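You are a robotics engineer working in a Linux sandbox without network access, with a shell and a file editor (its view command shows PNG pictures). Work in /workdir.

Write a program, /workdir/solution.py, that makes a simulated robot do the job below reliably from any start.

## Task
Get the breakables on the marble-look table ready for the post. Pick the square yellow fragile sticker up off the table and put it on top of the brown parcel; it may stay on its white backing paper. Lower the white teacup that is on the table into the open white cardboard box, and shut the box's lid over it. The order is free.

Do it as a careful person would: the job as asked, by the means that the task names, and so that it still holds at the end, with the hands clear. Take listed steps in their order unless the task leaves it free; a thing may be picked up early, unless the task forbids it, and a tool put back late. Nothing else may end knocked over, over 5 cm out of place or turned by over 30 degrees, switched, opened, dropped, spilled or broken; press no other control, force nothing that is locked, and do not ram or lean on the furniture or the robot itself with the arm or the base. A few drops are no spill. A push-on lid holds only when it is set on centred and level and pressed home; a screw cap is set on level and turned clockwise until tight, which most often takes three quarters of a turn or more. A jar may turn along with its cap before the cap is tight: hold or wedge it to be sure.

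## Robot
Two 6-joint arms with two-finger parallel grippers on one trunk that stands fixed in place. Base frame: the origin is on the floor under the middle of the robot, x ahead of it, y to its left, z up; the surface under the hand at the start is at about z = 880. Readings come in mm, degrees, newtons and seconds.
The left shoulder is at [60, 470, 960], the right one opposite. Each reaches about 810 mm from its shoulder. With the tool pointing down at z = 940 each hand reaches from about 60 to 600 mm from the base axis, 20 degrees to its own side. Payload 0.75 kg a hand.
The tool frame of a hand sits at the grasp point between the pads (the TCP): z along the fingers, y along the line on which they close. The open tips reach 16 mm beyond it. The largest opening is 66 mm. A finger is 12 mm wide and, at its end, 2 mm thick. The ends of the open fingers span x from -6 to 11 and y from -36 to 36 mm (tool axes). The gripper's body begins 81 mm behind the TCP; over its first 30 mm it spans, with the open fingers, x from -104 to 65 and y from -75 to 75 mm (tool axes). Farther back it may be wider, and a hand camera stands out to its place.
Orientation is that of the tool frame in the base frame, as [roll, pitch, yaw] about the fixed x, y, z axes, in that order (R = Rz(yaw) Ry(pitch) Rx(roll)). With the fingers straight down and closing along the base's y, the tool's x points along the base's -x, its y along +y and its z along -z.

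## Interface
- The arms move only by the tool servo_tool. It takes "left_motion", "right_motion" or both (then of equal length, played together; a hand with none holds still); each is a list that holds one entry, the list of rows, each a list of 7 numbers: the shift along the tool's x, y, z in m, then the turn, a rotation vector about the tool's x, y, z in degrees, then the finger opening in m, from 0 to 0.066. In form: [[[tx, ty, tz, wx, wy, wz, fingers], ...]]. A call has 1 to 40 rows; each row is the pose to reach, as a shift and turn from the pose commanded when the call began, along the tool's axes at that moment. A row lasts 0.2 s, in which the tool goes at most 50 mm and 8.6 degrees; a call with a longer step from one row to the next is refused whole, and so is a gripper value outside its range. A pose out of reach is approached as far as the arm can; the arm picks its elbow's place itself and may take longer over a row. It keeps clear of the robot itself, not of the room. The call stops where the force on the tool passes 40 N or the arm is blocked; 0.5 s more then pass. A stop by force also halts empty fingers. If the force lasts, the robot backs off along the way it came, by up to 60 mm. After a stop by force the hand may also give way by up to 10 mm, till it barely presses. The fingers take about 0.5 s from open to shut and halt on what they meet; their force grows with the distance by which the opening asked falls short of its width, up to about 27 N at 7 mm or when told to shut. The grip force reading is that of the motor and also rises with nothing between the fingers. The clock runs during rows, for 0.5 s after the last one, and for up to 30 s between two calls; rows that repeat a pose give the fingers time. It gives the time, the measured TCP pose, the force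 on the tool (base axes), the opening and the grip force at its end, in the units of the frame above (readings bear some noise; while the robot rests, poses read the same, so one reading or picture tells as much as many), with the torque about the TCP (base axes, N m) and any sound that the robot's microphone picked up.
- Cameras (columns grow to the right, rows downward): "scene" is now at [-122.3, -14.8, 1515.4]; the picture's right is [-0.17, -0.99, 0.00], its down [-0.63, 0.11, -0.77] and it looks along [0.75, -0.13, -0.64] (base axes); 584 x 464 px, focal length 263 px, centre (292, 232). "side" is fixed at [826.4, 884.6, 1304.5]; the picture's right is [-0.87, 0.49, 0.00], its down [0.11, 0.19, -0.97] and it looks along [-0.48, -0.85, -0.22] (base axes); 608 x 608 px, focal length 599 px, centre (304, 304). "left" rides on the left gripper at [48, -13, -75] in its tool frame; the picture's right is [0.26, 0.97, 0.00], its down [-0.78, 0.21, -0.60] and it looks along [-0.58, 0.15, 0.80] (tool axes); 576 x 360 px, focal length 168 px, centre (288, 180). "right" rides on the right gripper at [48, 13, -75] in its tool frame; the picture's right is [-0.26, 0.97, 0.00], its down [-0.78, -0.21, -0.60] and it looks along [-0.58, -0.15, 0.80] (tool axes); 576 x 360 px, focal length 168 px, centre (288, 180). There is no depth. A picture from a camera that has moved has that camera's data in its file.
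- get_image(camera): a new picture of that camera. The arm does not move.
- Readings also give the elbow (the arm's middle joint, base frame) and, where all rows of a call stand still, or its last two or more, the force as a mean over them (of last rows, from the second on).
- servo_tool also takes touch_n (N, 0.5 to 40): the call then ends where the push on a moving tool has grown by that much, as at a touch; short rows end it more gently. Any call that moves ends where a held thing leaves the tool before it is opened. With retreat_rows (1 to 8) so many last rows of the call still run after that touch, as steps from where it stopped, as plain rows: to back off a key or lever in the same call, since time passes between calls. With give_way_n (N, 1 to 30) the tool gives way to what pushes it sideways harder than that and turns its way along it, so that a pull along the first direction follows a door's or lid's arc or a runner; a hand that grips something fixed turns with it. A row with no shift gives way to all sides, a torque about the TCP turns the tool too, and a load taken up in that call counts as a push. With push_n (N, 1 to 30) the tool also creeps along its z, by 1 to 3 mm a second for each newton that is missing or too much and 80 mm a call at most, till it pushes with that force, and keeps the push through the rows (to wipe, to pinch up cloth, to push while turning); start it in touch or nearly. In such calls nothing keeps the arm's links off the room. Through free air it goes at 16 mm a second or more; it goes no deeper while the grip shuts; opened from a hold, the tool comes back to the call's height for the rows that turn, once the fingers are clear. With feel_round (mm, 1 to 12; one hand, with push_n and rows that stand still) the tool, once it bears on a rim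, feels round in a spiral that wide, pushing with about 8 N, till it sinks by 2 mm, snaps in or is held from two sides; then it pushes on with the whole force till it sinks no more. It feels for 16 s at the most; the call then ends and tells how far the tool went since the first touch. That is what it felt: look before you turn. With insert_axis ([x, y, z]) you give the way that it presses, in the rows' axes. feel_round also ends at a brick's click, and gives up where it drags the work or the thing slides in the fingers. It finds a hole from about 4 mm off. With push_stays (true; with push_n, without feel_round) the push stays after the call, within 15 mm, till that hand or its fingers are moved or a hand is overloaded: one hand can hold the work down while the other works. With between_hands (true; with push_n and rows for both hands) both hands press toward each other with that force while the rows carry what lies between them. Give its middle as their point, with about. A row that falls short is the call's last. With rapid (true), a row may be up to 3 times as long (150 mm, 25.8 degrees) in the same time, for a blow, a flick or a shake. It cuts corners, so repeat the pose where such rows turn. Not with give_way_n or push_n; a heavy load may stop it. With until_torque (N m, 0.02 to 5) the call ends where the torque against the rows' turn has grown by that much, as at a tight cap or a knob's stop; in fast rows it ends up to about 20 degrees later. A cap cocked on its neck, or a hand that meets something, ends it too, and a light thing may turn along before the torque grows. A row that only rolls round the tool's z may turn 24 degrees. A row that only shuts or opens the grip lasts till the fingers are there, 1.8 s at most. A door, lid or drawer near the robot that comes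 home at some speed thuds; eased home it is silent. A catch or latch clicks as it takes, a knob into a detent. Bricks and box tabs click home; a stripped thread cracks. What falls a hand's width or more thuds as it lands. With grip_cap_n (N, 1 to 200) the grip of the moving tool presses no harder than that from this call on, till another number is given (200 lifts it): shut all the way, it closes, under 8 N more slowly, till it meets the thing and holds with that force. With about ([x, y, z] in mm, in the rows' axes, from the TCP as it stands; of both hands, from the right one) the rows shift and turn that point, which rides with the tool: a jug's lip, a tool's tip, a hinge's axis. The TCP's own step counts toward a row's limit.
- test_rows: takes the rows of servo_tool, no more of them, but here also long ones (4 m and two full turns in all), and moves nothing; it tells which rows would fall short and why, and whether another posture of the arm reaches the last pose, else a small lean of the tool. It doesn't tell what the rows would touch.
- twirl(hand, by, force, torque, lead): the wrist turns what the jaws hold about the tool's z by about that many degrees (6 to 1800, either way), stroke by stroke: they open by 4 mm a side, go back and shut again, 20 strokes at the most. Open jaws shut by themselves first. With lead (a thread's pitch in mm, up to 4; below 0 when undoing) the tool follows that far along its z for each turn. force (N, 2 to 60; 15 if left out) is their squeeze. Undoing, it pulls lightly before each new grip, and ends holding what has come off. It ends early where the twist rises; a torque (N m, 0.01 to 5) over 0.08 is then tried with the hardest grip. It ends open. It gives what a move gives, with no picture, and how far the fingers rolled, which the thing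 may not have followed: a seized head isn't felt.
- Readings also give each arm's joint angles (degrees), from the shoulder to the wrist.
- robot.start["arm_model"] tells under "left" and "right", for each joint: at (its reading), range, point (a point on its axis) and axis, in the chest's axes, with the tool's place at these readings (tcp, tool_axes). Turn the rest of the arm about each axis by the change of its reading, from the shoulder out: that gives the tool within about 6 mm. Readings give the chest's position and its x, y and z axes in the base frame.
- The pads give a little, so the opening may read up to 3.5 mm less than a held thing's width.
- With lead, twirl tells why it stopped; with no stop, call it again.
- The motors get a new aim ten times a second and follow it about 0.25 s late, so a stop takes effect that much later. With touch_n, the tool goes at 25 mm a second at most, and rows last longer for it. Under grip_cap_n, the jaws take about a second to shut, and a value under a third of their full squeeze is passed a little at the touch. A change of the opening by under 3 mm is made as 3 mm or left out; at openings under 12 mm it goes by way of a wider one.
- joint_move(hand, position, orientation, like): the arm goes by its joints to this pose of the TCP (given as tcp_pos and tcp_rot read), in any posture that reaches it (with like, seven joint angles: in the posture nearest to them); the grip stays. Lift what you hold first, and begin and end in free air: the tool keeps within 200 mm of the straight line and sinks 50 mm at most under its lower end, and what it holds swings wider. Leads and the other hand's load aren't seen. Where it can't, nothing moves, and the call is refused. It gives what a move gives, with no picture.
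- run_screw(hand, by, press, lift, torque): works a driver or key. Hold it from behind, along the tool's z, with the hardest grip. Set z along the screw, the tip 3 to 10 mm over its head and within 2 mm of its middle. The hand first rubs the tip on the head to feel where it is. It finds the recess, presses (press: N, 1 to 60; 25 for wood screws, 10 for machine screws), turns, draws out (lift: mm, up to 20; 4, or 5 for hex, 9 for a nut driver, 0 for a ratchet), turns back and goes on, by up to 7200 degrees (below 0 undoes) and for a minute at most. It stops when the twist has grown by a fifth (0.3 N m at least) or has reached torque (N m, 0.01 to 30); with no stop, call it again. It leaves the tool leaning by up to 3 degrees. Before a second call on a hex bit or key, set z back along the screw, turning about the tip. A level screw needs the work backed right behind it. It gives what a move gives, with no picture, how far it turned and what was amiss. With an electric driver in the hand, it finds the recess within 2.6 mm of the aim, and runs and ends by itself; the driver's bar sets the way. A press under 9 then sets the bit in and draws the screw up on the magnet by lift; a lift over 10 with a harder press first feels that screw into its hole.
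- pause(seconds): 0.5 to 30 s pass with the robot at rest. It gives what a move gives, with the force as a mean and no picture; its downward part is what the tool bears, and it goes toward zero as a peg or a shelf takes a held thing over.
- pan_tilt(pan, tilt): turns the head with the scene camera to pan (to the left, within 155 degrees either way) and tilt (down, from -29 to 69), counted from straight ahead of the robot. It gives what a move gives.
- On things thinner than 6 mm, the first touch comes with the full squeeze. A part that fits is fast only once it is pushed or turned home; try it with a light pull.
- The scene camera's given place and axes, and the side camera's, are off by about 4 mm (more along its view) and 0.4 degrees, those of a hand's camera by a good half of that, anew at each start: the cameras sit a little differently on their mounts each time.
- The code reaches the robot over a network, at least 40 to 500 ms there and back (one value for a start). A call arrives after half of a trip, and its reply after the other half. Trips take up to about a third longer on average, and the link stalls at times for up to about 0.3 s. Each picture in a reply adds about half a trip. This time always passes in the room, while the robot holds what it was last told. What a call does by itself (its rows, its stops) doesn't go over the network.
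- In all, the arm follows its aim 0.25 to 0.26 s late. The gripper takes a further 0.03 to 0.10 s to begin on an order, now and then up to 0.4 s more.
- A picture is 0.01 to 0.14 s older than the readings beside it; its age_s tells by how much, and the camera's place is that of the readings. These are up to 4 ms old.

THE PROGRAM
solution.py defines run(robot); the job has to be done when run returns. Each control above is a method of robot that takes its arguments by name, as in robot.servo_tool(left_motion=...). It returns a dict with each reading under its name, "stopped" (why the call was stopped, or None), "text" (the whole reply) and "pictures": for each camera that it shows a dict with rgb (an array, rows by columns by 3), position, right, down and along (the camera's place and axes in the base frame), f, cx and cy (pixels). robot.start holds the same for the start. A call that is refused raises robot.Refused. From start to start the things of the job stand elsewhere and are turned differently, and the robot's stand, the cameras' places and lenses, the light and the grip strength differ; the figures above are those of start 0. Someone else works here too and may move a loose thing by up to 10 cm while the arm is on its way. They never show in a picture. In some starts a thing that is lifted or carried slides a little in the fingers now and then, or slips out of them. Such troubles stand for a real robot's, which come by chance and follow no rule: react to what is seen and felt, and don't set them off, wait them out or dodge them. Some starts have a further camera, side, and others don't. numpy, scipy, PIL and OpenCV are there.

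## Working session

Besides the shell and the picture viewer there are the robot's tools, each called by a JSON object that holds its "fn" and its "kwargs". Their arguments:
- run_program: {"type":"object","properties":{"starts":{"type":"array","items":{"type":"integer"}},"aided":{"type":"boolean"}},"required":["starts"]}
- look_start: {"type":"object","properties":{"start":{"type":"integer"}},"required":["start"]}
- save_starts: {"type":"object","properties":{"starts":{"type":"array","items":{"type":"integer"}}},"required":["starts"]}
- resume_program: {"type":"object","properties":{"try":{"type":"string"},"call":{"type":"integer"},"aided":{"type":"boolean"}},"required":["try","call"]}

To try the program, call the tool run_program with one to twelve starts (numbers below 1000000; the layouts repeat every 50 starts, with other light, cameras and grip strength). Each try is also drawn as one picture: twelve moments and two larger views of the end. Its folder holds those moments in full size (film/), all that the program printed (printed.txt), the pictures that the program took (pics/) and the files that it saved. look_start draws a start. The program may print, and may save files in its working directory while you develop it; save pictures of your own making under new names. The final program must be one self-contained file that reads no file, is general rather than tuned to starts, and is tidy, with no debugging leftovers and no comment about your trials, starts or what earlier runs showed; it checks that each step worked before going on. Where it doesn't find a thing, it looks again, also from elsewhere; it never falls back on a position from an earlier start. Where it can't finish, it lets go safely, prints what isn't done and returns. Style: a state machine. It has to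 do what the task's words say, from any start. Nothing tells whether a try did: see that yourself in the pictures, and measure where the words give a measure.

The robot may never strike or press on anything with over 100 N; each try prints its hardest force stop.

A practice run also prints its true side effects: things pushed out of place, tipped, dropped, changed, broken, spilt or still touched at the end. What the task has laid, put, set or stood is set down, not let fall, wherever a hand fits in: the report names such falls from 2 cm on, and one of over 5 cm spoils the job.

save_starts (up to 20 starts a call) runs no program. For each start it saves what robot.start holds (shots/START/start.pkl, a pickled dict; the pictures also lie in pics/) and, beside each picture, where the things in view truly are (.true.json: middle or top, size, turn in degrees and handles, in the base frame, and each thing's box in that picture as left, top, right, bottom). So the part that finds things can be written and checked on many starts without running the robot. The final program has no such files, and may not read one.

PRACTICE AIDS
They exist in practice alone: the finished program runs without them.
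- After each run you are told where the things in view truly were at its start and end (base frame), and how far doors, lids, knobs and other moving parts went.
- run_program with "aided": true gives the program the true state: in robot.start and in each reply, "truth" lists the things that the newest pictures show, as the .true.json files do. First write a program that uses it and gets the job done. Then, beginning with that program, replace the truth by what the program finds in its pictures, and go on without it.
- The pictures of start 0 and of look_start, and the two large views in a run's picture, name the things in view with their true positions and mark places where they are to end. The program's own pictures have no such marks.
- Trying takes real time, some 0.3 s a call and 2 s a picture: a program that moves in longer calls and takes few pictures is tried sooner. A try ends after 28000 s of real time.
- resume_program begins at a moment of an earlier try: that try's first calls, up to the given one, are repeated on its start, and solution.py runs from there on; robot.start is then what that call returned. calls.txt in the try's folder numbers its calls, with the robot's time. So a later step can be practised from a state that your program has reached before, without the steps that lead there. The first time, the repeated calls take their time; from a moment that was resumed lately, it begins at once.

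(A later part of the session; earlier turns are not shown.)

```bash
cd /workdir && cat src/arm.py src/vision.py
```

```text
# ---------------------------------------------------------------- arms

# Spheres (x, y, z, radius) that cover the hand, in the tool's frame. A finger's y counts from its pad.
FINGER_SPHERES = np.array([(x, r - 1, z, r) for z, r, xs in [
    (14, 3, (0, 5.5)), (5, 4.5, (-2, 7)), (-9, 7, (-4, 2.5, 9)), (-27, 11.5, (-7, 2.5, 12)),
    (-47, 15, (-11, 2.5, 16)), (-68, 15, (-9, 14))] for x in xs], float)
BODY_SPHERES = np.array(
    [(x, y, -91, 16) for x in (-11, 16) for y in np.linspace(-63, 63, 9)]
    + [(x, y, z, 7) for x in (-18, 23) for y in (-69, 69) for z in (-86, -98)]
    + [(-84, 0, -109, 31), (-50, 0, -118, 24)]
    + [(0, 0, z, 28) for z in (-118, -140, -162, -184)], float)
FOREARM_SPHERES = np.array(
    [(0, y, z, 22) for y in (-24, 0, 24) for z in (0, -28, -56, -84)]
    + [(0, 0, z, 22) for z in np.linspace(-112, -280, 7)], float)
FINGER_OUTLINE = np.array([(17.2, 23.5, -30.7), (7.8, 0.6, 17.9), (-2.3, 0.4, 17.3), (-25.6, 6.8, -47.5)])
TIP = np.array([2.5, 0.0, 16.0])


class Arm:
    """One arm. Its joints are [yaw, shoulder, elbow, forearm roll, wrist bend, hand roll].

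    Plans are made in true joint angles. These differ from the motors' readings by `offset`,
    which the hand's camera measures, and the readings trail the command by a friction lag.
    """

    LOW = np.array([-120.0, -85.0, 13.0, -165.0, 12.0, -168.0])
    HIGH = np.array([120.0, 78.0, 160.0, 165.0, 121.0, 168.0])
    SPAN, NEARLY_STRAIGHT, FRICTION = 589.0, 36.0, 9.0

    def __init__(self, robot, side):
        self.robot, self.side = robot, side
        model = robot.start["arm_model"][side]
        joints = np.array(model["point"], float)
        self.shoulder = joints[1] + robot.start["chest position"]
        self.upper = np.linalg.norm(joints[3] - joints[1])
        self.fore = np.linalg.norm(joints[5] - joints[3])
        self.hand = np.linalg.norm(model["tcp"] - joints[5])
        self.offset = np.zeros(6)
        self.lag_rising = np.array([0.3, 0.1, 0.5, -0.1, 0.0, 0.2])
        self.lag_falling = np.array([0.0, -1.6, 0.0, -0.3, -0.4, -0.1])
        self.read(robot.start)
        self.aim = self.reading.copy()
        self.opening = min(self.width, 66.0)
        self.load = np.zeros((0, 4))
        position, axes = self.pose()
        eye, eye_axes = camera_pose(robot.start["pictures"][side])
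        self.stated_eye, self.eye_axes = (eye - position) @ axes, axes.T @ eye_axes
        self.eye = self.stated_eye

    def read(self, reply):
        position = np.array(reply[self.side + "_tcp_pos"], float)
        axes = Rotation.from_euler("xyz", reply[self.side + "_tcp_rot"], degrees=True).as_matrix()
        self.reading = self.solve(position, axes)[0]
        self.force = np.array(reply[self.side + "_force"], float)
        self.width = reply[self.side + "_width"]
        self.text = reply["text"]

    def reading_at(self, eye, eye_axes):
        """The joint readings that go with the stated pose of the hand's camera."""
        axes = eye_axes @ self.eye_axes.T
        return self.solve(eye - axes @ self.stated_eye, axes)[0]

    @property
    def joints(self):
        return self.reading + self.offset

    def links(self, q):
        """Wrist position, forearm axes and tool axes."""
        yaw = turn("z", q[..., 0])
        forearm = yaw @ turn("y", q[..., 1] + q[..., 2]) @ turn("z", q[..., 3])
        wrist = self.shoulder + self.upper * (yaw @ turn("y", q[..., 1]))[..., 2] + self.fore * forearm[..., 2]
        return wrist, forearm, forearm @ turn("y", q[..., 4]) @ turn("z", q[..., 5])

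    def pose(self, q=None):
        wrist, _, axes = self.links(self.joints if q is None else np.asarray(q))
        return wrist + self.hand * axes[..., 2], axes

    def solve(self, position, axes):
        """Joints for a pose, and the room left to the nearest limit."""
        v = position - self.hand * axes[..., 2] - self.shoulder
        span = np.linalg.norm(v, axis=-1)
        elbow = np.arccos(np.clip((span ** 2 - self.upper ** 2 - self.fore ** 2) / (2 * self.upper * self.fore), -1, 1))
        lift = np.arctan2(np.hypot(v[..., 0], v[..., 1]), v[..., 2])
        lift = lift - np.arctan2(self.fore * np.sin(elbow), self.upper + self.fore * np.cos(elbow))
        yaw, lift, elbow = bearing(v), np.degrees(lift), np.degrees(elbow)
        m = np.swapaxes(turn("z", yaw) @ turn("y", lift + elbow), -1, -2) @ axes
        q = np.stack([yaw, lift, elbow, bearing(m[..., :, 2]), np.degrees(np.arccos(np.clip(m[..., 2, 2], -1, 1))),
                      bearing(m[..., 2, :] * [-1, 1, 1])], -1)
        return q, np.minimum((q - self.LOW) * [1, 1, 0.5, 1, 1, 1], self.HIGH - q).min(-1)

    def leaned(self, position, axes, pivot):
        """The pose tipped about the pivot toward the shoulder just enough to be in reach."""
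        a, b = pivot - self.shoulder, position - self.hand * axes[..., 2] - pivot
        across = unit(np.cross(a, UP))
        along, sideways = (a * b).sum(-1), (a * np.cross(across, b)).sum(-1)
        allowed = (self.SPAN ** 2 - (a * a).sum(-1) - (b * b).sum(-1)) / 2
        angle = np.arctan2(sideways, along) + np.arccos(np.clip(allowed / np.hypot(along, sideways), -1, 1))
        tip = from_vector(across * np.degrees(np.where(along > allowed, angle, 0))[..., None])
        return pivot + apply(tip, position - pivot), tip @ axes

    def spheres(self, q, opening, loaded=True):
        """Centres and radii of the spheres that cover the +y finger, the -y finger, the hand and the forearm."""
        finger = FINGER_SPHERES + [0, opening / 2, 0, 0]
        local = np.vstack([finger, finger * [1, -1, 1, 1], BODY_SPHERES, [[*self.eye, 17]]] + [self.load] * loaded)
        wrist, forearm, axes = self.links(q)
        hand = (local[:, :3] + UP * self.hand) @ np.swapaxes(axes, -1, -2)
        arm = FOREARM_SPHERES[:, :3] @ np.swapaxes(forearm, -1, -2)
        return wrist[..., None, :] + np.concatenate([hand, arm], -2), np.r_[local[:, 3], FOREARM_SPHERES[:, 3]]

    def clearance(self, q, opening, obstacles, floor=TABLE, loaded=True):
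        """Least gap to the obstacles and to the floor, which the fingers alone may touch."""
        centres, radii = self.spheres(q, opening, loaded)
        gap = (centres[..., 2] - radii - floor)[..., radii > 15].min(-1)
        for obstacle in obstacles:
            gap = np.minimum(gap, (obstacle.distance(centres) - radii).min(-1))
        return gap

    def between(self, start, end, step=22.0):
        """Joint angles from start to end, at most step mm and 6 degrees of the tool apart."""
        dense = np.linspace(start, end, 13)
        position, axes = self.pose(dense)
        shift = np.linalg.norm(np.diff(position, axis=0), axis=1).max()
        angle = np.linalg.norm(to_vector(np.swapaxes(axes[:-1], 1, 2) @ axes[1:]), axis=1).max()
        count = int(np.ceil(12 * max(shift / step, angle / 5, 1e-3)))
        return np.linspace(start, end, count + 1)[1:]

    def line(self, position, axes=None, step=8.0, about=(0, 0, 0)):
        """Joint angles along which the tool's point `about` goes straight to its place in the given pose."""
        here, facing = self.pose()
        axes = facing if axes is None else axes
        spin = to_vector(facing.T @ axes)
        start, end = here + facing @ about, position + axes @ about
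        count = int(np.ceil(max(np.linalg.norm(end - start) / step, np.linalg.norm(spin) / 4, 1e-3)))
        share = np.arange(1, count + 1)[:, None] / count
        facings = facing @ from_vector(share * spin)
        path, room = self.solve(start + share * (end - start) - facings @ np.asarray(about, float), facings)
        if room.min() < -6:
            raise Setback("the %s hand cannot reach that far" % self.side)
        return path

    def follow(self, path, opening=None, hold=0, free=True):
        """Run through the joint angles, leading the joints by their friction. True if stopped.

        The lags are learnt from moves that end in free air; with free=None the force tells whether this one did.
        """
        readings = np.vstack([self.reading, np.asarray(path) - self.offset])
        lag, aims = self.aim - self.reading, []
        turned_at, rising = self.reading.copy(), np.zeros(6)
        for reading in readings[1:]:
            moved = reading - turned_at
            going = np.abs(moved) > 0.06
            rising = np.where(going, np.sign(moved), rising)
            turned_at = np.where(going, reading, turned_at)
            lag = np.where(rising > 0, self.lag_rising, np.where(rising < 0, self.lag_falling, lag))
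            aims.append(reading + lag)
        openings = np.linspace(self.opening, self.opening if opening is None else opening, len(aims) + 1)[1:]
        before = self.reading
        stopped = self.command(aims + aims[-1:] * hold, list(openings) + [openings[-1]] * hold)
        if not stopped and (self.force[2] < 0.8 * self.FRICTION if free is None else free):
            sliding = (self.reading - before) * rising > 0.15
            error = self.aim - self.reading - np.where(rising > 0, self.lag_rising, self.lag_falling)
            change = np.clip(np.where(sliding, error, 0), -1.5, 1.5)
            self.lag_rising += change * np.where(rising > 0, 1, 0.5)
            self.lag_falling += change * np.where(rising < 0, 1, 0.5)
        return stopped

    def command(self, aims, openings, patience=6):
        """Send joint aims as rows, split where a step is too long for one row. True if stopped.

        A nearly straight arm reads its own friction as a great force; after such a stop it goes on.
        """
        steps, last = [], self.aim
        for aim, opening in zip(aims, openings):
            (p0, p1), (r0, r1) = self.pose([last, aim])
            parts = int(max(np.linalg.norm(p1 - p0) / 42, np.linalg.norm(to_vector(r0.T @ r1)) / 7.5)) + 1
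            steps += [(q, opening) for q in np.linspace(last, aim, parts + 1)[1:]]
            last = aim
        for first in range(0, len(steps), 40):
            chunk = steps[first:first + 40]
            origin, frame = self.pose(self.aim)
            positions, axes = self.pose([q for q, _ in chunk])
            rows = np.column_stack([(positions - origin) @ frame / 1000, to_vector(frame.T @ axes),
                                    np.clip([w / 1000 for _, w in chunk], 0, 0.066)])
            reply = self.robot.servo_tool(**{self.side + "_motion": [rows.tolist()]})
            self.read(reply)
            if reply["stopped"]:
                row, self.aim = self.progress([q for q, _ in chunk])
                self.opening = chunk[row][1]
                if "commanded pose is now the measured" in reply["text"]:
                    self.aim = self.reading.copy()
                if patience and "force" in reply["stopped"] and self.reading[2] < self.NEARLY_STRAIGHT:
                    return self.command(*zip(*steps[first + row:]), patience - 1)
                return True
            self.aim, self.opening = chunk[-1]
        return False

    def progress(self, aims):
        """The row in which the tool stopped, and the command there: on the rows' way, as far along as the tool got."""
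        way = np.vstack([np.linspace(a, b, 20) for a, b in zip([self.aim] + aims, aims)])
        nearest = np.linalg.norm(self.pose(way)[0] - self.pose(self.reading)[0], axis=1).argmin()
        return nearest // 20, way[nearest]

    def grip(self, opening):
        self.command([self.aim] * 4, [opening] * 4)

    def move(self, position, axes=None, opening=None, step=8.0, tolerance=2.0):
        """Go straight to a pose in free air and correct until the tool is there."""
        axes = self.pose()[1] if axes is None else axes
        for _ in range(4):
            if self.follow(self.line(position, axes, step), opening):
                raise Setback("the %s hand met something on its way" % self.side)
            if np.linalg.norm(self.pose()[0] - position) < tolerance:
                break

    def sink(self, pose_at, goal, slack=13.0, stride=12.0):
        """Lower the tool along pose_at(height) to the goal's height, or till it is held up. Returns its height.

        It counts as held up when it trails its aim by the slack and bears more force than friction
        explains. Well above height 0, where no touch is expected, it has to trail further.
        """
        asked = height = self.pose()[0][2] - pose_at(0)[0][2]
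        while height > goal + 1:
            step = np.clip((height - goal) / 2, 3, stride)
            stopped = self.follow([self.solve(*pose_at(asked - share * step))[0] for share in (0.33, 0.67, 1)], free=None)
            asked -= step
            height = self.pose()[0][2] - pose_at(0)[0][2]
            pressing = self.force[2] > self.FRICTION
            if stopped or height - asked > (np.clip(slack + 1.5 * (height - 4), slack, 16) if pressing else 28):
                break
        return height

    def relax(self):
        """Stop pressing: aim where the joints' friction alone holds the arm."""
        self.command([self.reading + 0.7 * self.lag_rising + 0.3 * self.lag_falling], [self.opening])

    def shifted(self, q, shift):
        """Joint angles that hold the hand elsewhere, and lean it where the reach demands that."""
        position, axes = self.pose(q)
        return np.clip(self.solve(*self.leaned(position + shift, axes, position + shift))[0], self.LOW, self.HIGH)

    def withdraw(self, obstacles):
        """Back out upward or along the fingers, whichever stays clearer of the things."""
        position, axes = self.pose()
        height = np.clip(TABLE + 170 - position[2], 30, 100)
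        ways = [self.between(self.joints, self.shifted(self.joints, height * way), 8) for way in (UP, -axes[:, 2])]
        self.follow(max(ways, key=lambda way: np.minimum(self.clearance(way, self.opening, obstacles), 20).mean()))

    def route(self, goal, opening, obstacles):
        """A clear way to the goal's joint angles: straight, over the things, or first out from under one."""
        def gaps(path):
            return np.minimum(self.clearance(path, opening, obstacles), self.pose(path)[0][:, 2] - TABLE - 25)

        def way_out(q, aside, height):
            return [q] + [self.shifted(q, shift) for shift in (aside, aside + height * UP) if np.any(shift)]

        ends = np.array([self.joints, goal])
        least = min(*gaps(ends), 25) - 3
        asides = 50 * heading(np.arange(0, 360, 60)) + 25 * UP
        best = -np.inf, -np.inf, None
        for first, last in [(0, 0)] + [(aside, 0) for aside in asides] + [(0, aside) for aside in asides]:
            for up, down in sorted(itertools.product((0, 40, 80, 130, 190, 260), repeat=2), key=sum):
                corners = way_out(ends[0], first, up) + way_out(goal, last, down)[::-1]
                path = np.vstack([self.between(a, b) for a, b in zip(corners, corners[1:])])
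                gap = gaps(path)
                from_ends = np.linalg.norm(self.pose(path)[0][:, None] - self.pose(ends)[0], axis=2).min(1)
                spare = (gap - np.minimum(50, least + 0.3 * from_ends)).min()
                if spare >= 0:
                    return path
                if spare > best[0] + 2:
                    best = spare, gap.min(), path
            if best[1] >= min(least, 15):
                break
        if best[1] < min(least, 3):
            raise Setback("no clear way for the %s arm" % self.side)
        return best[2]

    def travel(self, goal, obstacles, opening=None):
        if self.follow(self.route(goal, max(opening or 0, self.opening), obstacles), opening):
            raise Setback("the %s arm met something on its way" % self.side)


# ---------------------------------------------------------------- vision

def camera_pose(picture):
    axes = np.column_stack([picture["right"], picture["down"], picture["along"]])
    return np.array(picture["position"], float), Rotation.from_matrix(axes).as_matrix()


def sample(image, pixels, order=1):
    return map_coordinates(image, [pixels[..., 1], pixels[..., 0]], order=order)


def edge_field(channels):
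    """Per pixel, a complex number: twice the direction across the edge, and a strength up to 1."""
    total = 0
    for channel in channels:
        slope = cv2.Sobel(channel, cv2.CV_32F, 1, 0) + 1j * cv2.Sobel(channel, cv2.CV_32F, 0, 1)
        total = total + (slope / (np.median(np.abs(slope)) + 1e-3)) ** 2
    return total / (cv2.dilate(np.abs(total), np.ones((5, 5))) + 8)


def evidence(field, pixels, normal, reach):
    """How strongly edges of the right direction respond at these distances across the edgels."""
    across = np.stack([normal.real, normal.imag], -1)
    found = sample(field, pixels[:, None] + reach[:, None] * across[:, None])
    return np.maximum(2.5 * (found * np.conj(normal[:, None]) ** 2).real - 1.5 * np.abs(found), 0)


class View:
    """A picture, where its camera was, and which of its pixels the robot itself does not cover."""

    def __init__(self, picture, holder=None):
        self.holder = holder
        self.focal, self.middle = picture["f"], np.array([picture["cx"], picture["cy"]]) - 0.5
        self.fixed_pose = camera_pose(picture)
        self.reading = holder.reading_at(*self.fixed_pose) if holder else None
        rgb = cv2.GaussianBlur(picture["rgb"].astype(np.float32), (0, 0), 0.6)
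        rgb /= np.median(rgb[rgb[..., 2] >= np.percentile(rgb[..., 2], 65)], axis=0)
        red, blue, self.grey = rgb[..., 0], rgb[..., 2], rgb.mean(2)
        self.warmth = (red - blue) / (red + blue + 0.15)
        self.fields = {"all": edge_field([self.grey, cv2.GaussianBlur(red - blue, (0, 0), 0.7)]),
                       "warm": edge_field([np.clip(self.warmth, 0.1, 0.7) + self.warmth / 8])}
        self.free = np.ones_like(self.grey)

    def pose(self, change=0):
        """Position and axes of the camera; `change` is added to the joint offsets of the arm that holds it."""
        if not self.holder:
            return self.fixed_pose
        position, axes = self.holder.pose(self.reading + self.holder.offset + change)
        return position + axes @ self.holder.eye, axes @ self.holder.eye_axes

    def cover(self, centres, radii):
        """Mark the pixels in front of which these spheres stand."""
        height, width = self.grey.shape
        rows, columns = np.mgrid[1:height:3, 1:width:3]
        rays = unit(np.dstack([columns - self.middle[0], rows - self.middle[1], np.full(rows.shape, self.focal)]))
        covered = np.zeros(rows.shape, bool)
        for centre, radius in zip(self.relative(centres), radii):
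            if centre @ centre > radius ** 2:
                covered |= rays @ centre > np.sqrt(centre @ centre - radius ** 2)
        self.free *= cv2.resize((~covered).astype(np.float32), (width, height)) > 0.9

    def relative(self, points, change=0):
        position, axes = self.pose(change)
        return (points - position) @ axes

    def pixels(self, relative):
        return relative[..., :2] / np.maximum(relative[..., 2:], 1e-3) * self.focal + self.middle

    def project(self, relative_edgels):
        """Pixels of the edgels, and their normals in the picture as complex numbers."""
        pixels = self.pixels(relative_edgels)
        step = pixels[..., 1, :] - pixels[..., 0, :]
        normal = step[..., 1] - 1j * step[..., 0]
        return pixels[..., 0, :], normal / (np.abs(normal) + 1e-9)

    def shows(self, points, change=0):
        return sample(self.free, self.pixels(self.relative(points, change)), 0) > 0

    def align(self, channel, model, x, prior, widths, weight=30):
        """Move the unknowns x until model's edgels lie on the picture's edges, searching ever less widely.

        prior is the information matrix of x about 0, and the edgels count as at most `weight`
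        independent measurements. Returns x and its information matrix.
        """
        field = self.fields[channel] * self.free
        for width in np.repeat(widths, 3):
            pixels, normal = self.project(model(x))
            reach = np.arange(-2.5 * width - 1, 2.5 * width + 1.01, 0.5)
            weights = evidence(field, pixels, normal, reach) ** 2 * np.exp(-0.5 * (reach / width) ** 2)
            mass = weights.sum(1) + 1e-9
            miss = 1.3 * weights @ reach / mass
            trust = mass / (mass + 0.3) / (0.6 + 0.5 * width) ** 2 * min(weight / len(mass), 1)
            moved = np.array([self.pixels(model(x + nudge)[:, 0]) - pixels for nudge in np.eye(len(x)) * 0.05])
            slopes = (moved[..., 0] * normal.real + moved[..., 1] * normal.imag) / 0.05
            information = slopes * trust @ slopes.T + prior
            x = x + np.linalg.solve(information, slopes * trust @ miss - prior @ x)
        return x, information

    def support(self, channel, relative_edgels):
        """Per edgel, from 0 to 1, whether the picture has an edge there."""
        pixels, normal = self.project(relative_edgels)
        found = evidence(self.fields[channel], pixels, normal, np.array([-1.0, 0.0, 1.0]))
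        return np.minimum(2 * found.max(1), 1)

    def colour(self, thing):
        """1 where a pixel has the thing's colour, 0 where it has not, and in between where it is covered."""
        right = (self.warmth > thing.warmth[0]) & (self.warmth < thing.warmth[1]) & (self.grey > 0.18)
        return np.where(self.free > 0, right, 0.5).astype(np.float32)
```

```bash
cd /workdir && cat src/world.py
```

```text
class Sighting:
    """A thing's model fitted to one view. A hand's camera also yields a change of its arm's offsets.

    The fit starts at `start`, and `doubt` is its prior's covariance about `guess` and the present offsets.
    """

    def __init__(self, view, thing, others, doubt, guess, start=None):
        self.view, self.thing, self.others, self.guess = view, thing, others, np.array(guess, float)
        self.moved = guess is not thing.place
        self.prior = self.information = np.linalg.inv(doubt)
        self.x = np.zeros(len(doubt))
        if start is not None:
            self.x[:3] = *(start - guess)[:2], wrap(start[2] - guess[2], thing.period)

    @property
    def place(self):
        return self.guess + self.x[:3]

    @property
    def change(self):
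        return self.x[3:] if len(self.x) > 3 else 0

    def relative(self, points, x=None):
        x = self.x if x is None else x
        return self.view.relative(on_table(self.guess + x[:3], points + self.thing.lift * UP), x[3:] if len(x) > 3 else 0)

    def visible(self, edges):
        """Those of the edges that nothing hides, and their share of all."""
        eye = self.view.pose(self.change)[0]
        edgels = edges(in_frame(self.place, eye - self.thing.lift * UP))
        points = on_table(self.place, edgels[:, 0] + self.thing.lift * UP)
        seen = self.view.shows(points, self.change)
        for obstacle in self.others:
            seen &= ~obstacle.hides(eye, points)
        return edgels[seen], seen.sum() / max(len(seen), 1)

    def fit(self, *stages):
        for widths in stages:
            edgels = self.visible(self.thing.edges)[0]
            if len(edgels) > 8:
                self.x, self.information = self.view.align(
                    self.thing.channel, lambda x: self.relative(edgels, x), self.x, self.prior, widths, self.thing.weight)
        edgels, self.share = self.visible(self.thing.edges)
        coloured = sample(self.view.colour(self.thing), self.view.pixels(self.relative(self.thing.spots)), 0)
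        support = self.view.support(self.thing.channel, self.relative(edgels))
        surprise = 0.008 * self.x @ self.prior @ self.x
        self.score = support.sum() / (len(support) + 2) * min(0.55 + 1.1 * self.share, 1) * min(0.55 + coloured.mean(), 1)
        self.score -= surprise
        self.gain = (support - 0.45 - surprise).sum()
        return self


def guesses(view, thing, reach, count=8):
    """The places at which the thing's edges and colour fit best: within reach of its last one, or anywhere."""
    (low, high), yaws = WORK_AREA, np.arange(0, thing.period, thing.yaw_step)
    if reach:
        low, high = thing.place[:2] - reach, thing.place[:2] + reach
        yaws = yaws[abs(wrap(yaws - thing.place[2], thing.period)) < 30]
    eye, axes = view.pose()
    distance = np.linalg.norm(on_table([*(low + high) / 2, 0]) - eye)
    step = 5.0 if thing.period == 1 else 7.0
    field = view.fields[thing.channel] * view.free
    field = gaussian_filter(field, 0.5 * step * view.focal / distance).astype(np.complex64)
    colour = view.colour(thing)
    half = max(int(distance / 9 / step), 5)
    patch = step * np.arange(-half, half + 1)
    shifts = np.column_stack(combinations(patch, patch, 0))
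    size = np.array(colour.shape[::-1]) - 1

    def spread_out(relative):
        pixels = view.pixels((relative + (shifts @ axes)[:, None]).astype(np.float32))
        columns, rows = np.clip(pixels + 0.5, 0, size).astype(int).T
        return rows.T, columns.T

    found = []
    centres = [np.arange(a + patch[-1], b + patch[-1], len(patch) * step) for a, b in zip(low, high)]
    for x, y, yaw in zip(*combinations(*centres, yaws)):
        place = np.array([x, y, yaw])
        coloured = colour[spread_out(view.relative(on_table(place, thing.spots + thing.lift * UP)))].mean(1)
        if coloured.max() > 0.3:
            edgels = thing.edges(in_frame(place, eye - thing.lift * UP)) + thing.lift * UP
            relative = view.relative(on_table(place, edgels[::max(len(edgels) // 40, 1)]))
            score = (field[spread_out(relative[:, 0])] @ np.conj(view.project(relative)[1]) ** 2).real
            score *= np.minimum(coloured + 0.2, 1) / max(len(relative), 1)
            found += [(score[i], *(place + shifts[i])) for i in np.argsort(-score)[:12]]
    best = []
    for _, *place in sorted(found, reverse=True):
        if all(np.hypot(*(place - b)[:2]) > 18 or abs(wrap(place[2] - b[2], thing.period)) > 15 for b in best):
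            best.append(np.array(place))
            if len(best) == count:
                break
    return best


def apart(thing, place, other):
    """How far two places of a thing differ, in mm at its rim."""
    return np.hypot(*(place - other)[:2]) + abs(wrap(place[2] - other[2], thing.period)) * 1.2


class World:
    """The things on the table, and the looking that keeps their places up to date.

    The places and the arms' joint offsets share one covariance, `doubt`, as in a Kalman filter.
    """

    SURE, LIKELY = 0.72, 0.58
    OFFSET_SPREAD = np.array([0.7, 1.2, 1.5, 2.5, 2.0, 2.5])

    def __init__(self, robot, arms):
        self.robot, self.arms = robot, arms
        self.things = [Parcel(), Box(), Tape(), Cup(), Sticker()]
        self.parcel, self.box, self.tape, self.cup, self.sticker = self.things
        self.held = None
        self.slots = dict(zip(self.things + arms, np.split(np.arange(27), [3, 6, 9, 12, 15, 21])))
        self.doubt = np.eye(27)
        for arm in arms:
            self.forget_offset(arm)
            self.calibrate_eye(arm)

    def set_doubt(self, item, spread):
        slots = self.slots[item]
        self.doubt[slots] = self.doubt[:, slots] = 0
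        self.doubt[slots, slots] = spread ** 2

    def forget_offset(self, arm):
        arm.offset = np.zeros(6)
        self.set_doubt(arm, self.OFFSET_SPREAD)

    def put(self, thing, place, spread=10):
        thing.place, thing.lost = np.array(place, float), False
        self.set_doubt(thing, spread * thing.looseness)

    def calibrate_eye(self, arm):
        """Find where the camera truly sits on the hand, from the outline of the fingers."""
        view = View(self.robot.start["pictures"][arm.side], arm)
        finger = polyline(FINGER_OUTLINE + [0, arm.width / 2, 0], 3)
        edgels = np.concatenate([finger, finger * [1, -1, 1]]) - arm.eye
        shift = view.align("all", lambda x: (edgels - x) @ arm.eye_axes, np.zeros(3), np.eye(3) / 9, (8, 4, 2, 1))[0]
        if view.support("all", (edgels - shift) @ arm.eye_axes).mean() > self.SURE:
            arm.eye = arm.eye + shift

    def obstacles(self, *without):
        return [solid for thing in self.things if thing not in without + (self.held,) for solid in thing.obstacles()]

    def view(self, arm=None):
        camera = arm.side if arm else "scene"
        view = View(self.robot.get_image(camera=camera)["pictures"][camera], arm)
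        for each in self.arms:
            centres, radii = each.spheres(each.joints, each.width)
            view.cover(centres, radii + (1.5 if each is arm else 7))
        return view

    def sighting(self, view, thing, elsewhere=None, start=None):
        """An unfitted sighting of the thing at its known place, or elsewhere."""
        slots = np.r_[self.slots[thing], self.slots.get(view.holder, np.arange(0))]
        doubt = self.doubt[np.ix_(slots, slots)]
        if elsewhere is not None or not view.holder:
            doubt = block_diag(np.diag(20 * thing.looseness) ** 2, doubt[3:, 3:])
        return Sighting(view, thing, self.obstacles(thing), doubt, thing.place if elsewhere is None else elsewhere, start)

    def sight(self, view, thing, keen=False):
        """The thing in this view: where it was, else near there, else (if it is lost) anywhere. None if not seen."""
        sightings, searches = [], [(None, self.SURE)] * (thing.lost and not keen)
        if thing.place is not None:
            sightings.append(self.sighting(view, thing).fit((6, 3), (1.5, 1)))
            if sightings[0].share < 0.3 and not (keen or thing.lost):
                return None
            searches = ([(30, 0.88), (130, self.SURE)] if keen else [(130, self.LIKELY)]) + searches
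        for reach, enough in searches:
            for guess in guesses(view, thing, reach) if not sightings or sightings[0].score < enough else ():
                near = view.holder and thing.place is not None and apart(thing, thing.place, guess) < 45
                trials = [self.sighting(view, thing, guess)] + ([self.sighting(view, thing, start=guess)] if near else [])
                trials = [trial.fit((4, 2) if view.holder else (2,), (1,)) for trial in trials]
                sightings += [trial for trial in trials if thing.lost or not trial.moved or trial.share > 0.4]
            sightings.sort(key=lambda sighting: sighting.moved * (0.26 - 0.2 * sighting.share) - sighting.score)
        return sightings[0] if sightings and sightings[0].score > self.LIKELY else None

    def absorb(self, sighting):
        """Take in what a hand's camera saw; that also corrects all that was measured with the same arm."""
        if sighting.moved:
            self.put(sighting.thing, sighting.guess, 20)
        gain = self.doubt[:, np.r_[self.slots[sighting.thing], self.slots[sighting.view.holder]]] @ sighting.prior
        self.doubt -= gain @ (np.linalg.inv(sighting.prior) - np.linalg.inv(sighting.information)) @ gain.T
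        change = gain @ sighting.x
        for thing in self.things:
            if thing.place is not None:
                thing.place = thing.place + change[self.slots[thing]]
        for arm in self.arms:
            arm.offset = arm.offset + change[self.slots[arm]]

    def boxed(self, place):
        return (abs(in_frame(self.box.place, on_table(place))[:2]) < BOX[:2] / 2 - CUP_RADIUS + 10).all()

    def on_parcel(self, place):
        return not self.parcel.lost and (abs(in_frame(self.parcel.place, on_table(place))[:2]) < PARCEL[:2] / 2).all()

    def survey(self, arm=None, without=None):
        """Look over the whole table, which is too rough to notice small shifts. Returns the things seen."""
        view, seen = self.view(arm), []
        for thing in self.things:
            lift = thing.lift
            for thing.lift in [lift] + [PARCEL[2] - lift] * (thing is self.sticker and thing.lost):
                sighting = None if thing in (self.held, without) else self.sight(view, thing)
                if sighting and (not thing.lift or self.on_parcel(sighting.place)):
                    if thing.lost or apart(thing, thing.place, sighting.place) > 35:
                        self.put(thing, sighting.place)
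                    seen.append(thing)
                    break
            else:
                thing.lift = lift
        return seen

    def inspect(self, arm, target, gauging=False):
        """Look closely at the target and what stands round it. Returns the target's sighting, or None."""
        view = self.view(arm)
        for item, drift in [(arm, 0.4)] + [(thing, 1.5 * thing.looseness) for thing in self.things]:
            self.doubt[self.slots[item], self.slots[item]] += drift ** 2
        if gauging and target is self.box and target.touched:
            self.gauge_lid(view)
        if target is self.sticker and not target.lift:
            self.gauge_curl(view)
        sighting = self.sight(view, target, keen=True)
        if not sighting or (sighting.share < 0.5 and not sighting.moved):
            return sighting
        self.absorb(sighting)
        for thing in self.things:
            if thing not in (target, self.held) and not thing.lost and np.hypot(*(thing.place - target.place)[:2]) < 330:
                other = self.sight(view, thing)
                if other and other.score > 0.78 and other.share > 0.5:
                    self.absorb(other)
        return self.sighting(view, target)

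    def gauge_lid(self, view):
        """Turn the model's lid to the angle that fits the view best."""
        box, expected, rough, gains = self.box, self.box.lid, [], {}
        for box.lid in np.arange(0, 106, 15):
            rough.append(self.sight(view, box))
        best = max(filter(None, rough), key=lambda sighting: sighting.gain, default=None)
        start = best and best.x
        for box.lid in np.arange(0.0, 116.0, 3.0) if best else ():
            best.x = start
            gains[box.lid] = best.fit((3,), (1.5, 1)).gain - abs(box.lid - expected) / 20
        box.lid = max(gains, key=gains.get, default=expected)

    def gauge_curl(self, view):
        """Turn the sticker's model so that its raised corners are the ones that the views so far show raised."""
        sticker, scores = self.sticker, []
        places = sticker.place, sticker.place + 90 * UP
        for sticker.place in places:
            sighting = self.sight(view, sticker, keen=True)
            scores.append(sighting.score if sighting else self.LIKELY)
        evidence = sticker.curl_evidence + scores[0] - scores[1]
        sticker.place, sticker.curl_evidence = places[int(evidence < 0)], min(abs(evidence), 0.12)

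    def handle_votes(self, sighting, yaws):
        """For each direction, how well the view shows both flanks and the tip of the cup's handle there."""
        votes = []
        for sighting.guess[2] in yaws:
            relative = sighting.relative(sighting.visible(self.cup.handle_edges)[0])
            normal, support = sighting.view.project(relative)[1], sighting.view.support("all", relative)
            part = np.digitize(np.angle(normal * np.conj(normal.sum()), deg=True), (-45, 45))
            shares = np.bincount(part, support, 3) / (np.bincount(part, minlength=3) + 1)
            votes.append(np.cbrt(np.prod(shares + 0.1)))
        return maximum_filter(votes, 3, mode="wrap") + 0.1 * np.array(votes)
```

```bash
cd /workdir && cat src/plan.py
```

```text
# ---------------------------------------------------------------- planning

def best_index(merit, complaint):
    if not len(merit) or not np.isfinite(merit.max()):
        raise Setback(complaint)
    return merit.argmax()


def search(judge, low, high):
    """The numbers between low and high that the judge rates best, bred from the best of a random lot."""
    random, low, high = np.random.default_rng(0), np.array(low, float), np.array(high, float)
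    lot = random.uniform(low, high, (6000, len(low)))
    merit = judge(lot)
    for spread in 0.06 * 0.85 ** np.arange(14):
        best = np.argsort(-merit)[:100]
        young = np.clip(random.normal(np.repeat(lot[best], 8, axis=0), spread * (high - low)), low, high)
        lot, merit = np.r_[lot[best], young], np.r_[merit[best], judge(young)]
    return lot[merit.argmax()], merit.max()


def judge_poses(arm, poses, opening, obstacles, **options):
    """Least joint room and least clearance along rows of poses (position, axes), per candidate."""
    room = np.min([arm.solve(*pose)[1] for pose in poses], axis=0)
    gap = np.full(len(room), -np.inf)
    within = room > 0
    gap[within] = np.min([arm.clearance(arm.solve(position[within], axes[within])[0], opening, obstacles, **options)
                          for position, axes in poses], axis=0) if within.any() else 0
    return room, gap


def plan_look(arm, world, thing, distance, tried):
    """Joint angles from which the hand's camera sees the thing well, and otherwise than from those tried."""
    centre = on_table(thing.place, thing.spots.mean(0) + thing.lift * UP)
    lean, tilt, roll, stretch, aside = combinations(np.arange(-60, 61, 30), (0, 15, 30, 45), np.arange(-180, 180, 30),
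                                                    (1, 1.25), (-0.6, 0.6) if world.held else (0,))
    axes = leaning(bearing(centre - arm.shoulder) + lean, tilt, roll)
    sight_line = unit(np.array([-0.2, 0, 1]) + aside[:, None] * [0, 1, 0])
    position = centre - apply(axes, arm.eye + distance * stretch[:, None] * sight_line)
    room, gap = judge_poses(arm, [(position, axes)], 66, world.obstacles())
    q = arm.solve(position, axes)[0]
    merit = np.minimum(gap, 50) + np.minimum(room, 10) - 0.3 * tilt - 30 * stretch - 0.1 * abs(q - arm.joints).max(1)
    for other_position, other_axes in map(arm.pose, tried):
        spin = np.linalg.norm(to_vector(other_axes.T @ axes), axis=1)
        merit -= 0.4 * np.maximum(90 - spin, 0) + 0.2 * np.maximum(90 - np.linalg.norm(position - other_position, axis=1), 0)
    merit[gap < 15] = -np.inf
    view = View(arm.robot.start["pictures"][arm.side], arm)
    view.cover(*arm.spheres(view.reading + arm.offset, arm.width if world.held else 66))
    view.free = cv2.erode(view.free, np.ones((25, 25)), borderValue=0)
    for i in np.argsort(-merit)[:120]:
        eye = position[i] + axes[i] @ arm.eye
        points = on_table(thing.place, thing.edges(in_frame(thing.place, eye))[:, 0] + thing.lift * UP)
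        seen = view.shows(points, q[i] - view.reading - arm.offset)
        for solid in world.obstacles(thing):
            seen &= ~solid.hides(eye, points)
        merit[i] += 1000 + 70 * seen.mean() - 60 * thing.awkward(in_frame(thing.place, eye))
    return q[best_index(merit, "no place to look at the %s from" % thing.name)]


CUP_OPENING, CUP_RELEASE, CUP_HOVER, CUP_CARRY = 30.0, 16.0, 62.0, 120.0
CUP_SPHERES = np.array([(*(radius - size) * heading(angle) + z * UP, size) for angle in range(0, 360, 30)
                        for radius, z, size in ((43, 52, 14), (39, 26, 16))] + [(0, 0, 22, 22), (58, 0, 44, 11), (55, 0, 28, 10)])


class Grip:
    """A pinch of the cup's wall, at an angle from the handle; its members may hold many candidates."""

    def __init__(self, angle, tilt, roll):
        self.tilt, self.axes = tilt, turn("z", angle) @ turn("y", 3) @ leaning(90, tilt, roll)
        self.position = (CUP_RADIUS - 2.2) * heading(angle) + CUP_HEIGHT * UP + apply(self.axes, 25 * UP - TIP)

    def upright(self, place, height):
        """The tool's pose with the cup upright and its foot at that height over the place."""
        spin = turn("z", place[..., 2])
        return place * [1, 1, 0] + (TABLE + height) * UP + apply(spin, self.position), spin @ self.axes

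    def pose(self, arm, place, height):
        """The same, but with the cup leaning on its foot where the reach is short."""
        return arm.leaned(*self.upright(place, height), place * [1, 1, 0] + (TABLE + height) * UP)

    def load(self):
        """Spheres that cover the cup, in the tool's frame."""
        centres = (CUP_SPHERES[:, :3] - self.position[..., None, :]) @ self.axes
        return np.concatenate([centres, 0 * centres[..., :1] + CUP_SPHERES[:, 3:]], -1)


class Descent:
    """A way for the held cup down into the box; its numbers may hold many candidates.

    They are the grip's angle, tilt and side, the cup's last spot [x, y, yaw] in the box's frame, and
    how far the cup swerves away from the lid while it is high up.
    """

    LOW, HIGH = (60, -36, -1, -30, -14, -90, 0), (300, 36, 1, 30, 10, 270, 45)

    def __init__(self, box, numbers):
        self.box, self.numbers, self.spot, self.swerve = box, numbers, numbers[..., 3:6], numbers[..., 6:]
        self.grip = Grip(numbers[..., 0], numbers[..., 1], 180 * (numbers[..., 2] > 0))

    def place(self, height):
        return self.box.inside(self.spot - np.clip((height - 25) / 60, 0, 1) * self.swerve * [0, 1, 0])

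    def pose(self, arm, height):
        return self.grip.pose(arm, self.place(height), WALL + height)

    def merit(self, arm, world):
        """Mostly the least gap. The lid gives way to a touch from the side, so that counts less than one from above."""
        gap, merit, load = 30, -0.04 * self.swerve[:, 0], self.grip.load()
        for height in (0, 20, 40, 55, 70, 85, 100, CUP_CARRY):
            position, axes = self.pose(arm, height)
            lean = np.degrees(np.arccos(np.clip((axes[:, 2] * self.grip.axes[:, 2]).sum(1), -1, 1)))
            room, hand_gap = judge_poses(arm, [(position, axes)], CUP_RELEASE, world.obstacles(world.cup), loaded=False)
            centres = position[:, None] + load[..., :3] @ np.swapaxes(axes, 1, 2)
            cup_gap = np.min([(solid.distance(centres) - load[..., 3]).min(1) for solid in self.box.obstacles()], axis=0)
            gap = np.minimum(gap, np.minimum(hand_gap + 4 * (height < 70), cup_gap + 3))
            merit += 0.05 * np.minimum(room, 8) + 0.012 * np.minimum(hand_gap, 30)
            merit -= 0.03 * lean + 0.5 * np.maximum(lean - 10 - 0.2 * height, 0)
        return np.where(gap > 0, gap + merit, gap - 100)

    def taking_merit(self, arm, world):
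        """How well the grip takes the cup where it stands."""
        poses = [self.grip.upright(world.cup.place, height) for height in (0, CUP_HOVER)]
        room, gap = judge_poses(arm, poses, CUP_OPENING, world.obstacles(world.cup))
        merit = 0.3 * np.minimum(gap, 35) + 0.4 * np.minimum(room, 10) - 0.1 * abs(self.grip.tilt)
        return np.where(gap > 5, merit - 0.008 * abs(arm.solve(*poses[0])[0] - arm.joints).max(1), gap - 100)


def plan_descent(arm, world, taken=None):
    """The best way for the cup into the box, with the grip of `taken` if it is held; None if there is none."""
    def judge(numbers):
        ways = Descent(world.box, numbers)
        return ways.merit(arm, world) + (0 if taken else ways.taking_merit(arm, world))

    limits = np.array([Descent.LOW, Descent.HIGH], float)
    if taken:
        limits[:, :3] = taken.numbers[:3]
    numbers, merit = search(judge, *limits)
    return Descent(world.box, numbers) if merit > -50 else None


class Stroke:
    """A push on the back of the lid with a fixed turn of the tool; its members may hold many candidates.

    Either both fingers push, all but shut, or one of the open fingers while the other passes under the lid.
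    """

    LEAD, BACK_OFF, OVERHANG = 11.0, 55.0, 28.0

    def __init__(self, box, axes, spot, side):
        self.box, self.axes, self.spot, self.side = box, axes, spot, side
        self.opening = 66.0 if side else 4.0
        mirrors = [side] if side else [1, -1]
        self.pushers = np.vstack([FINGER_SPHERES * [1, m, 1, 1] for m in mirrors]) - [*TIP, 0]
        self.tip = TIP + [0, side * self.opening / 2, 0]

    def pick(self, index):
        return Stroke(self.box, self.axes[index], self.spot[index], self.side)

    def standoff(self, angle):
        """How far the tip is off the lid's back when some part of the pushing fingers touches it."""
        lid_axes = turn("z", self.box.place[2]) @ turn("x", -angle) * [1, -1, 1]
        centres = self.spot[..., None, :] + self.pushers[:, :3] @ np.swapaxes(self.axes, -1, -2) @ lid_axes
        beyond = np.maximum(abs(centres[..., :2] - [0, LID_LENGTH / 2]) - [BOX[0] / 2, LID_LENGTH / 2], 0)
        reach = self.pushers[:, 3] ** 2 - (beyond ** 2).sum(-1)
        return np.where(reach > 0, np.sqrt(abs(reach)) - centres[..., 2], 0).max(-1) + WALL - 1

    def pose(self, angle, back=0.0, touching=None):
        """The tool's pose at that angle of the lid, drawn back along the fingers."""
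        spot = self.spot + self.standoff(angle if touching is None else touching)[..., None] * UP
        return on_table(self.box.place, on_lid(angle, spot)) - apply(self.axes, self.tip + back * UP), self.axes

    def clear_of(self, angle, back=0.0):
        return self.pose(angle + self.LEAD, back, angle)


def judge_strokes(arm, world, strokes, start, end):
    """The best of the strokes that turn the lid from start to end, and its merit."""
    box = world.box
    fixed = world.obstacles(box) + [wall.placed(box.place) for wall in box.walls()]
    pushing = [(angle, None) for angle in np.linspace(end, start, int((start - end) / 16) + 2)]
    stages = pushing[-1:] + pushing[:-1] + [(angle, back) for angle in (start, end) for back in (0, 28, Stroke.BACK_OFF)]
    gap, merit, last = np.full(len(strokes.axes), 24.0), np.zeros(len(strokes.axes)), None
    for angle, back in stages:
        q, room = arm.solve(*(strokes.pose(angle) if back is None else strokes.clear_of(angle, back)))
        keep = (room > 3) & (strokes.standoff(angle) < Stroke.OVERHANG)
        strokes, q, room, gap, merit = strokes.pick(keep), q[keep], room[keep], gap[keep], merit[keep]
        if not len(q):
            return None, -np.inf
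        centres, radii = arm.spheres(q, strokes.opening)
        idle = ~np.isin(np.arange(len(radii)) // len(FINGER_SPHERES), {0: (0, 1), 1: 0, -1: 1}[strokes.side])
        to_lid = np.min([part.placed(box.place).distance(centres) for part in box.lid_parts(angle)], axis=0) - radii
        to_rest = np.min([solid.distance(centres) for solid in fixed] + [centres[..., 2] - TABLE], axis=0) - radii
        gap = np.minimum(gap, np.minimum(to_lid, to_rest)[:, idle].min(1))
        if back is not None:
            gap = np.minimum(gap, to_lid.min(1) + 6)
        merit += (0.3 * np.minimum(room, 12) - 0.15 * strokes.standoff(angle)) / len(stages)
        keep = np.argsort(-gap - merit * len(stages))[:1500]
        keep = keep[gap[keep] > 5]
        strokes, gap, merit = strokes.pick(keep), gap[keep], merit[keep]
    if not len(gap):
        return None, -np.inf
    merit += gap - 0.03 * abs(strokes.spot[:, 0]) - 3 * (1 + strokes.axes[:, 2, 2])
    return strokes.pick(merit.argmax()), merit.max()


def plan_stroke(arms, world):
    """An arm (rather the first), its stroke, and the lid's angle after it: 0 if one stroke does that well.

    The stroke that presses the lid home is steep and has the fingers side by side, since a flat tip digs into the card.
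    """
    box, options = world.box, []
    middle, rim = [(0, 118, 0), (45, 118, 0), (-45, 118, 0)], [(u, v, 0) for u in (64, -64) for v in (118, 90, 65)]
    for end, sides, spots, fine in ((0, [0], middle, 15), (21, [0], middle, 30), (45, [0, 1, -1], middle + rim, 15),
                                    (70, [0, 1, -1], rim, 15)):
        azimuth, tilt, roll, spot = combinations(np.arange(0, 360, fine), np.arange(10, 71, 12), np.arange(0, 360, fine),
                                                 np.arange(len(spots)))
        axes, spot = leaning(azimuth, tilt, roll), np.array(spots, float)[spot]
        usable = (abs(axes[:, 2, 1]) < 0.45) & (tilt < 50) | (end > 0)
        for arm, side in itertools.product(arms, sides):
            if end == 0 or end < box.lid - 15:
                stroke, merit = judge_strokes(arm, world, Stroke(box, axes[usable], spot[usable], side), box.lid, end)
                options.append((merit - end / 20 - 3 * arms.index(arm), arm, stroke, end))
        best = max(options, key=lambda option: option[0])
        if best[0] > 18:
            break
    if not best[2]:
        raise Setback("no way to push the lid")
    return best[1:]


class Pinch:
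    """A pinch of a raised corner of the sticker, one finger under it; its members may hold many candidates.

    The fingers come in skewed from the diagonal, tilted toward the sheet and banked to the side.
    """

    OPENING, BITE, RUN_UP, HOVER, CARRY, LEAD = 34.0, 53.0, 36.0, 55.0, 140.0, -35.0
    LANDING, DRAG, PINNING = -4.0, 12.0, 38.0

    def __init__(self, *members):
        self.corner, self.skew, self.roll, self.tilt, self.bank = self.members = np.broadcast_arrays(*members)

    def pick(self, index):
        return Pinch(*(member[index] for member in self.members))

    def pose(self, place, height, back=0.0, opening=0.0, tilt=None):
        """The tool's pose with the lower fingertip at that height, drawn back from its spot on the sheet."""
        azimuth = place[..., 2] + self.corner + 180 + self.skew
        axes = turn("z", azimuth) @ turn("x", self.bank) @ leaning(0, self.tilt if tilt is None else tilt, self.roll)
        tip = place * [1, 1, 0] + self.BITE * heading(place[..., 2] + self.corner) - back * heading(azimuth)
        to_middle = axes[..., 1] * np.sign(self.roll)[..., None] * opening / 2
        return tip + (TABLE + height) * UP + to_middle - apply(axes, TIP), axes

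    def load(self):
        """Spheres that cover the hanging sheet, in the tool's frame."""
        inward = turn("y", self.skew * np.sign(self.roll)) @ UP
        return np.array([(*TIP + along * inward, radius) for along, radius in ((20, 25), (55, 55), (95, 32))])


def plan_laying(arm, world, held, middle, top):
    """How best to lay the held sticker at that place and height: its turned place, the pinch there, and the merit."""
    spin, tilt, bank = combinations(np.arange(0, 360, 15), (45, 35), (0, -12, 12, -24, 24))
    places, pinches = middle + np.outer(spin, UP), Pinch(held.corner, held.skew, held.roll, tilt, bank)
    steps = [(Pinch.CARRY, Pinch.LEAD), (3, Pinch.LANDING), (3, 0, Pinch.PINNING, 20), (3, 4, Pinch.PINNING, -5), (45, 32, 66, -5)]
    poses = [pinches.pose(places, top + height, *step) for height, *step in steps]
    room, gap = judge_poses(arm, poses, 66, world.obstacles(world.parcel if top else None), loaded=False)
    swing = abs(np.diff([arm.solve(*pose)[0] for pose in poses], axis=0)).max((0, 2))
    merit = 0.3 * np.minimum(gap, 30) + np.minimum(room, 10) - 0.12 * abs(wrap(spin - 45, 90)) - 0.05 * swing
    merit = np.where(gap > 10, merit + 0.2 * tilt - 0.25 * abs(bank), -np.inf)
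    return places[merit.argmax()], pinches.pick(merit.argmax()), merit.max()


class Slide:
    """A way to slide the sticker to a goal, with the shut fingertips pressed on its middle."""

    def __init__(self, arms, world, goal):
        self.start, self.goal, self.lift = world.sticker.place, goal, world.sticker.lift
        azimuth, tilt, roll = combinations(np.arange(0, 360, 15), (0, 12, 24, 36, 48), (0, 90, 180, 270))
        self.axes, options = leaning(azimuth, tilt, roll), []
        poses = [self.pose(share, height) for share in (0, 0.5, 1) for height in (0, Pinch.HOVER)]
        for arm in arms:
            room, gap = judge_poses(arm, poses, 0, world.obstacles(world.parcel if self.lift else None))
            merit = 0.4 * np.minimum(gap, 25) + 0.6 * np.minimum(room, 10) - 0.08 * tilt - 2 * (roll % 180 > 0)
            merit = np.where(gap > 10, merit - 0.008 * abs(arm.solve(*poses[0])[0] - arm.joints).max(1), -np.inf)
            options.append((merit.max() - 3 * arms.index(arm), arm, self.axes[merit.argmax()]))
        self.merit, self.arm, self.axes = max(options, key=lambda option: option[0])

    def pose(self, share, height):
        place = self.start + share * (self.goal - self.start)
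        axes = turn("z", place[2]) @ self.axes
        return on_table(place, (self.lift + height) * UP) - apply(axes, TIP), axes


def sliding_places(world):
    """Places to which the sticker could be slid over the table, its own among them, and what that costs."""
    start, steps = world.sticker.place, np.arange(-175, 176, 25)
    changes = np.column_stack(combinations(steps, steps, (0, -20, 20, -40, 40)))
    cost = 0.04 * np.hypot(changes[:, 0], changes[:, 1]) + 0.15 * abs(changes[:, 2]) + 7 * changes.any(1)
    way = (start + np.linspace(0, 1, 6)[:, None, None] * changes) * [1, 1, 0] + (TABLE + 5) * UP
    gap = np.min([solid.distance(way) for solid in world.obstacles(world.sticker)], axis=0)
    usable = (gap >= np.minimum(gap[0], 85)).all(0) & (way[-1, :, 0] >= min(start[0], 340))
    return start + changes[usable], cost[usable]


def plan_pinch(arms, world):
    """An arm, a pinch that can also lay the sticker on the parcel, and the slide that it needs first, if any."""
    places, cost = sliding_places(world)
    kinds = Pinch(*combinations((0, 180), (0, -15, 15, -30, 30), (90, -90)), 45, 0)
    place, kind = combinations(np.arange(len(places)), np.arange(len(kinds.roll)))
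    pinches, options = kinds.pick(kind), []
    steps = [(2, 0), (2, Pinch.RUN_UP), (Pinch.HOVER, Pinch.RUN_UP), (70, 0)]
    poses = [pinches.pose(places[place], *step, Pinch.OPENING) for step in steps]
    for arm in arms:
        laying = np.array([plan_laying(arm, world, kinds.pick(i), world.parcel.place, PARCEL[2])[2]
                           for i in range(len(kinds.roll))])
        room, gap = judge_poses(arm, poses, Pinch.OPENING, world.obstacles(), floor=TABLE - 20)
        margin = np.where(cost[place] > 0, 0.25 * np.minimum(gap - 45, 0) + 0.3 * np.minimum(room - 20, 0), 0)
        merit = 0.6 * np.minimum(gap, 22) + 0.6 * np.minimum(room, 10) - 0.12 * abs(pinches.skew) + margin
        merit = np.where(gap > 12, merit + 0.6 * laying[kind] - cost[place], -np.inf).reshape(len(places), -1)
        options += [(row.max() - arms.index(arm), arm, i, kinds.pick(row.argmax())) for i, row in enumerate(merit)]
    best = -np.inf, None
    for merit, arm, i, pinch in sorted(options, key=lambda option: -option[0])[:200]:
        if merit > best[0]:
            slide = Slide(sorted(arms, key=lambda other: other is not arm), world, places[i]) if cost[i] else None
            merit += min(slide.merit - 10, 0) if slide else 0
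            best = max(best, (merit, (arm, pinch, slide)), key=lambda option: option[0])
    if not best[1]:
        raise Setback("no way to pinch the sticker")
    return best[1]
```

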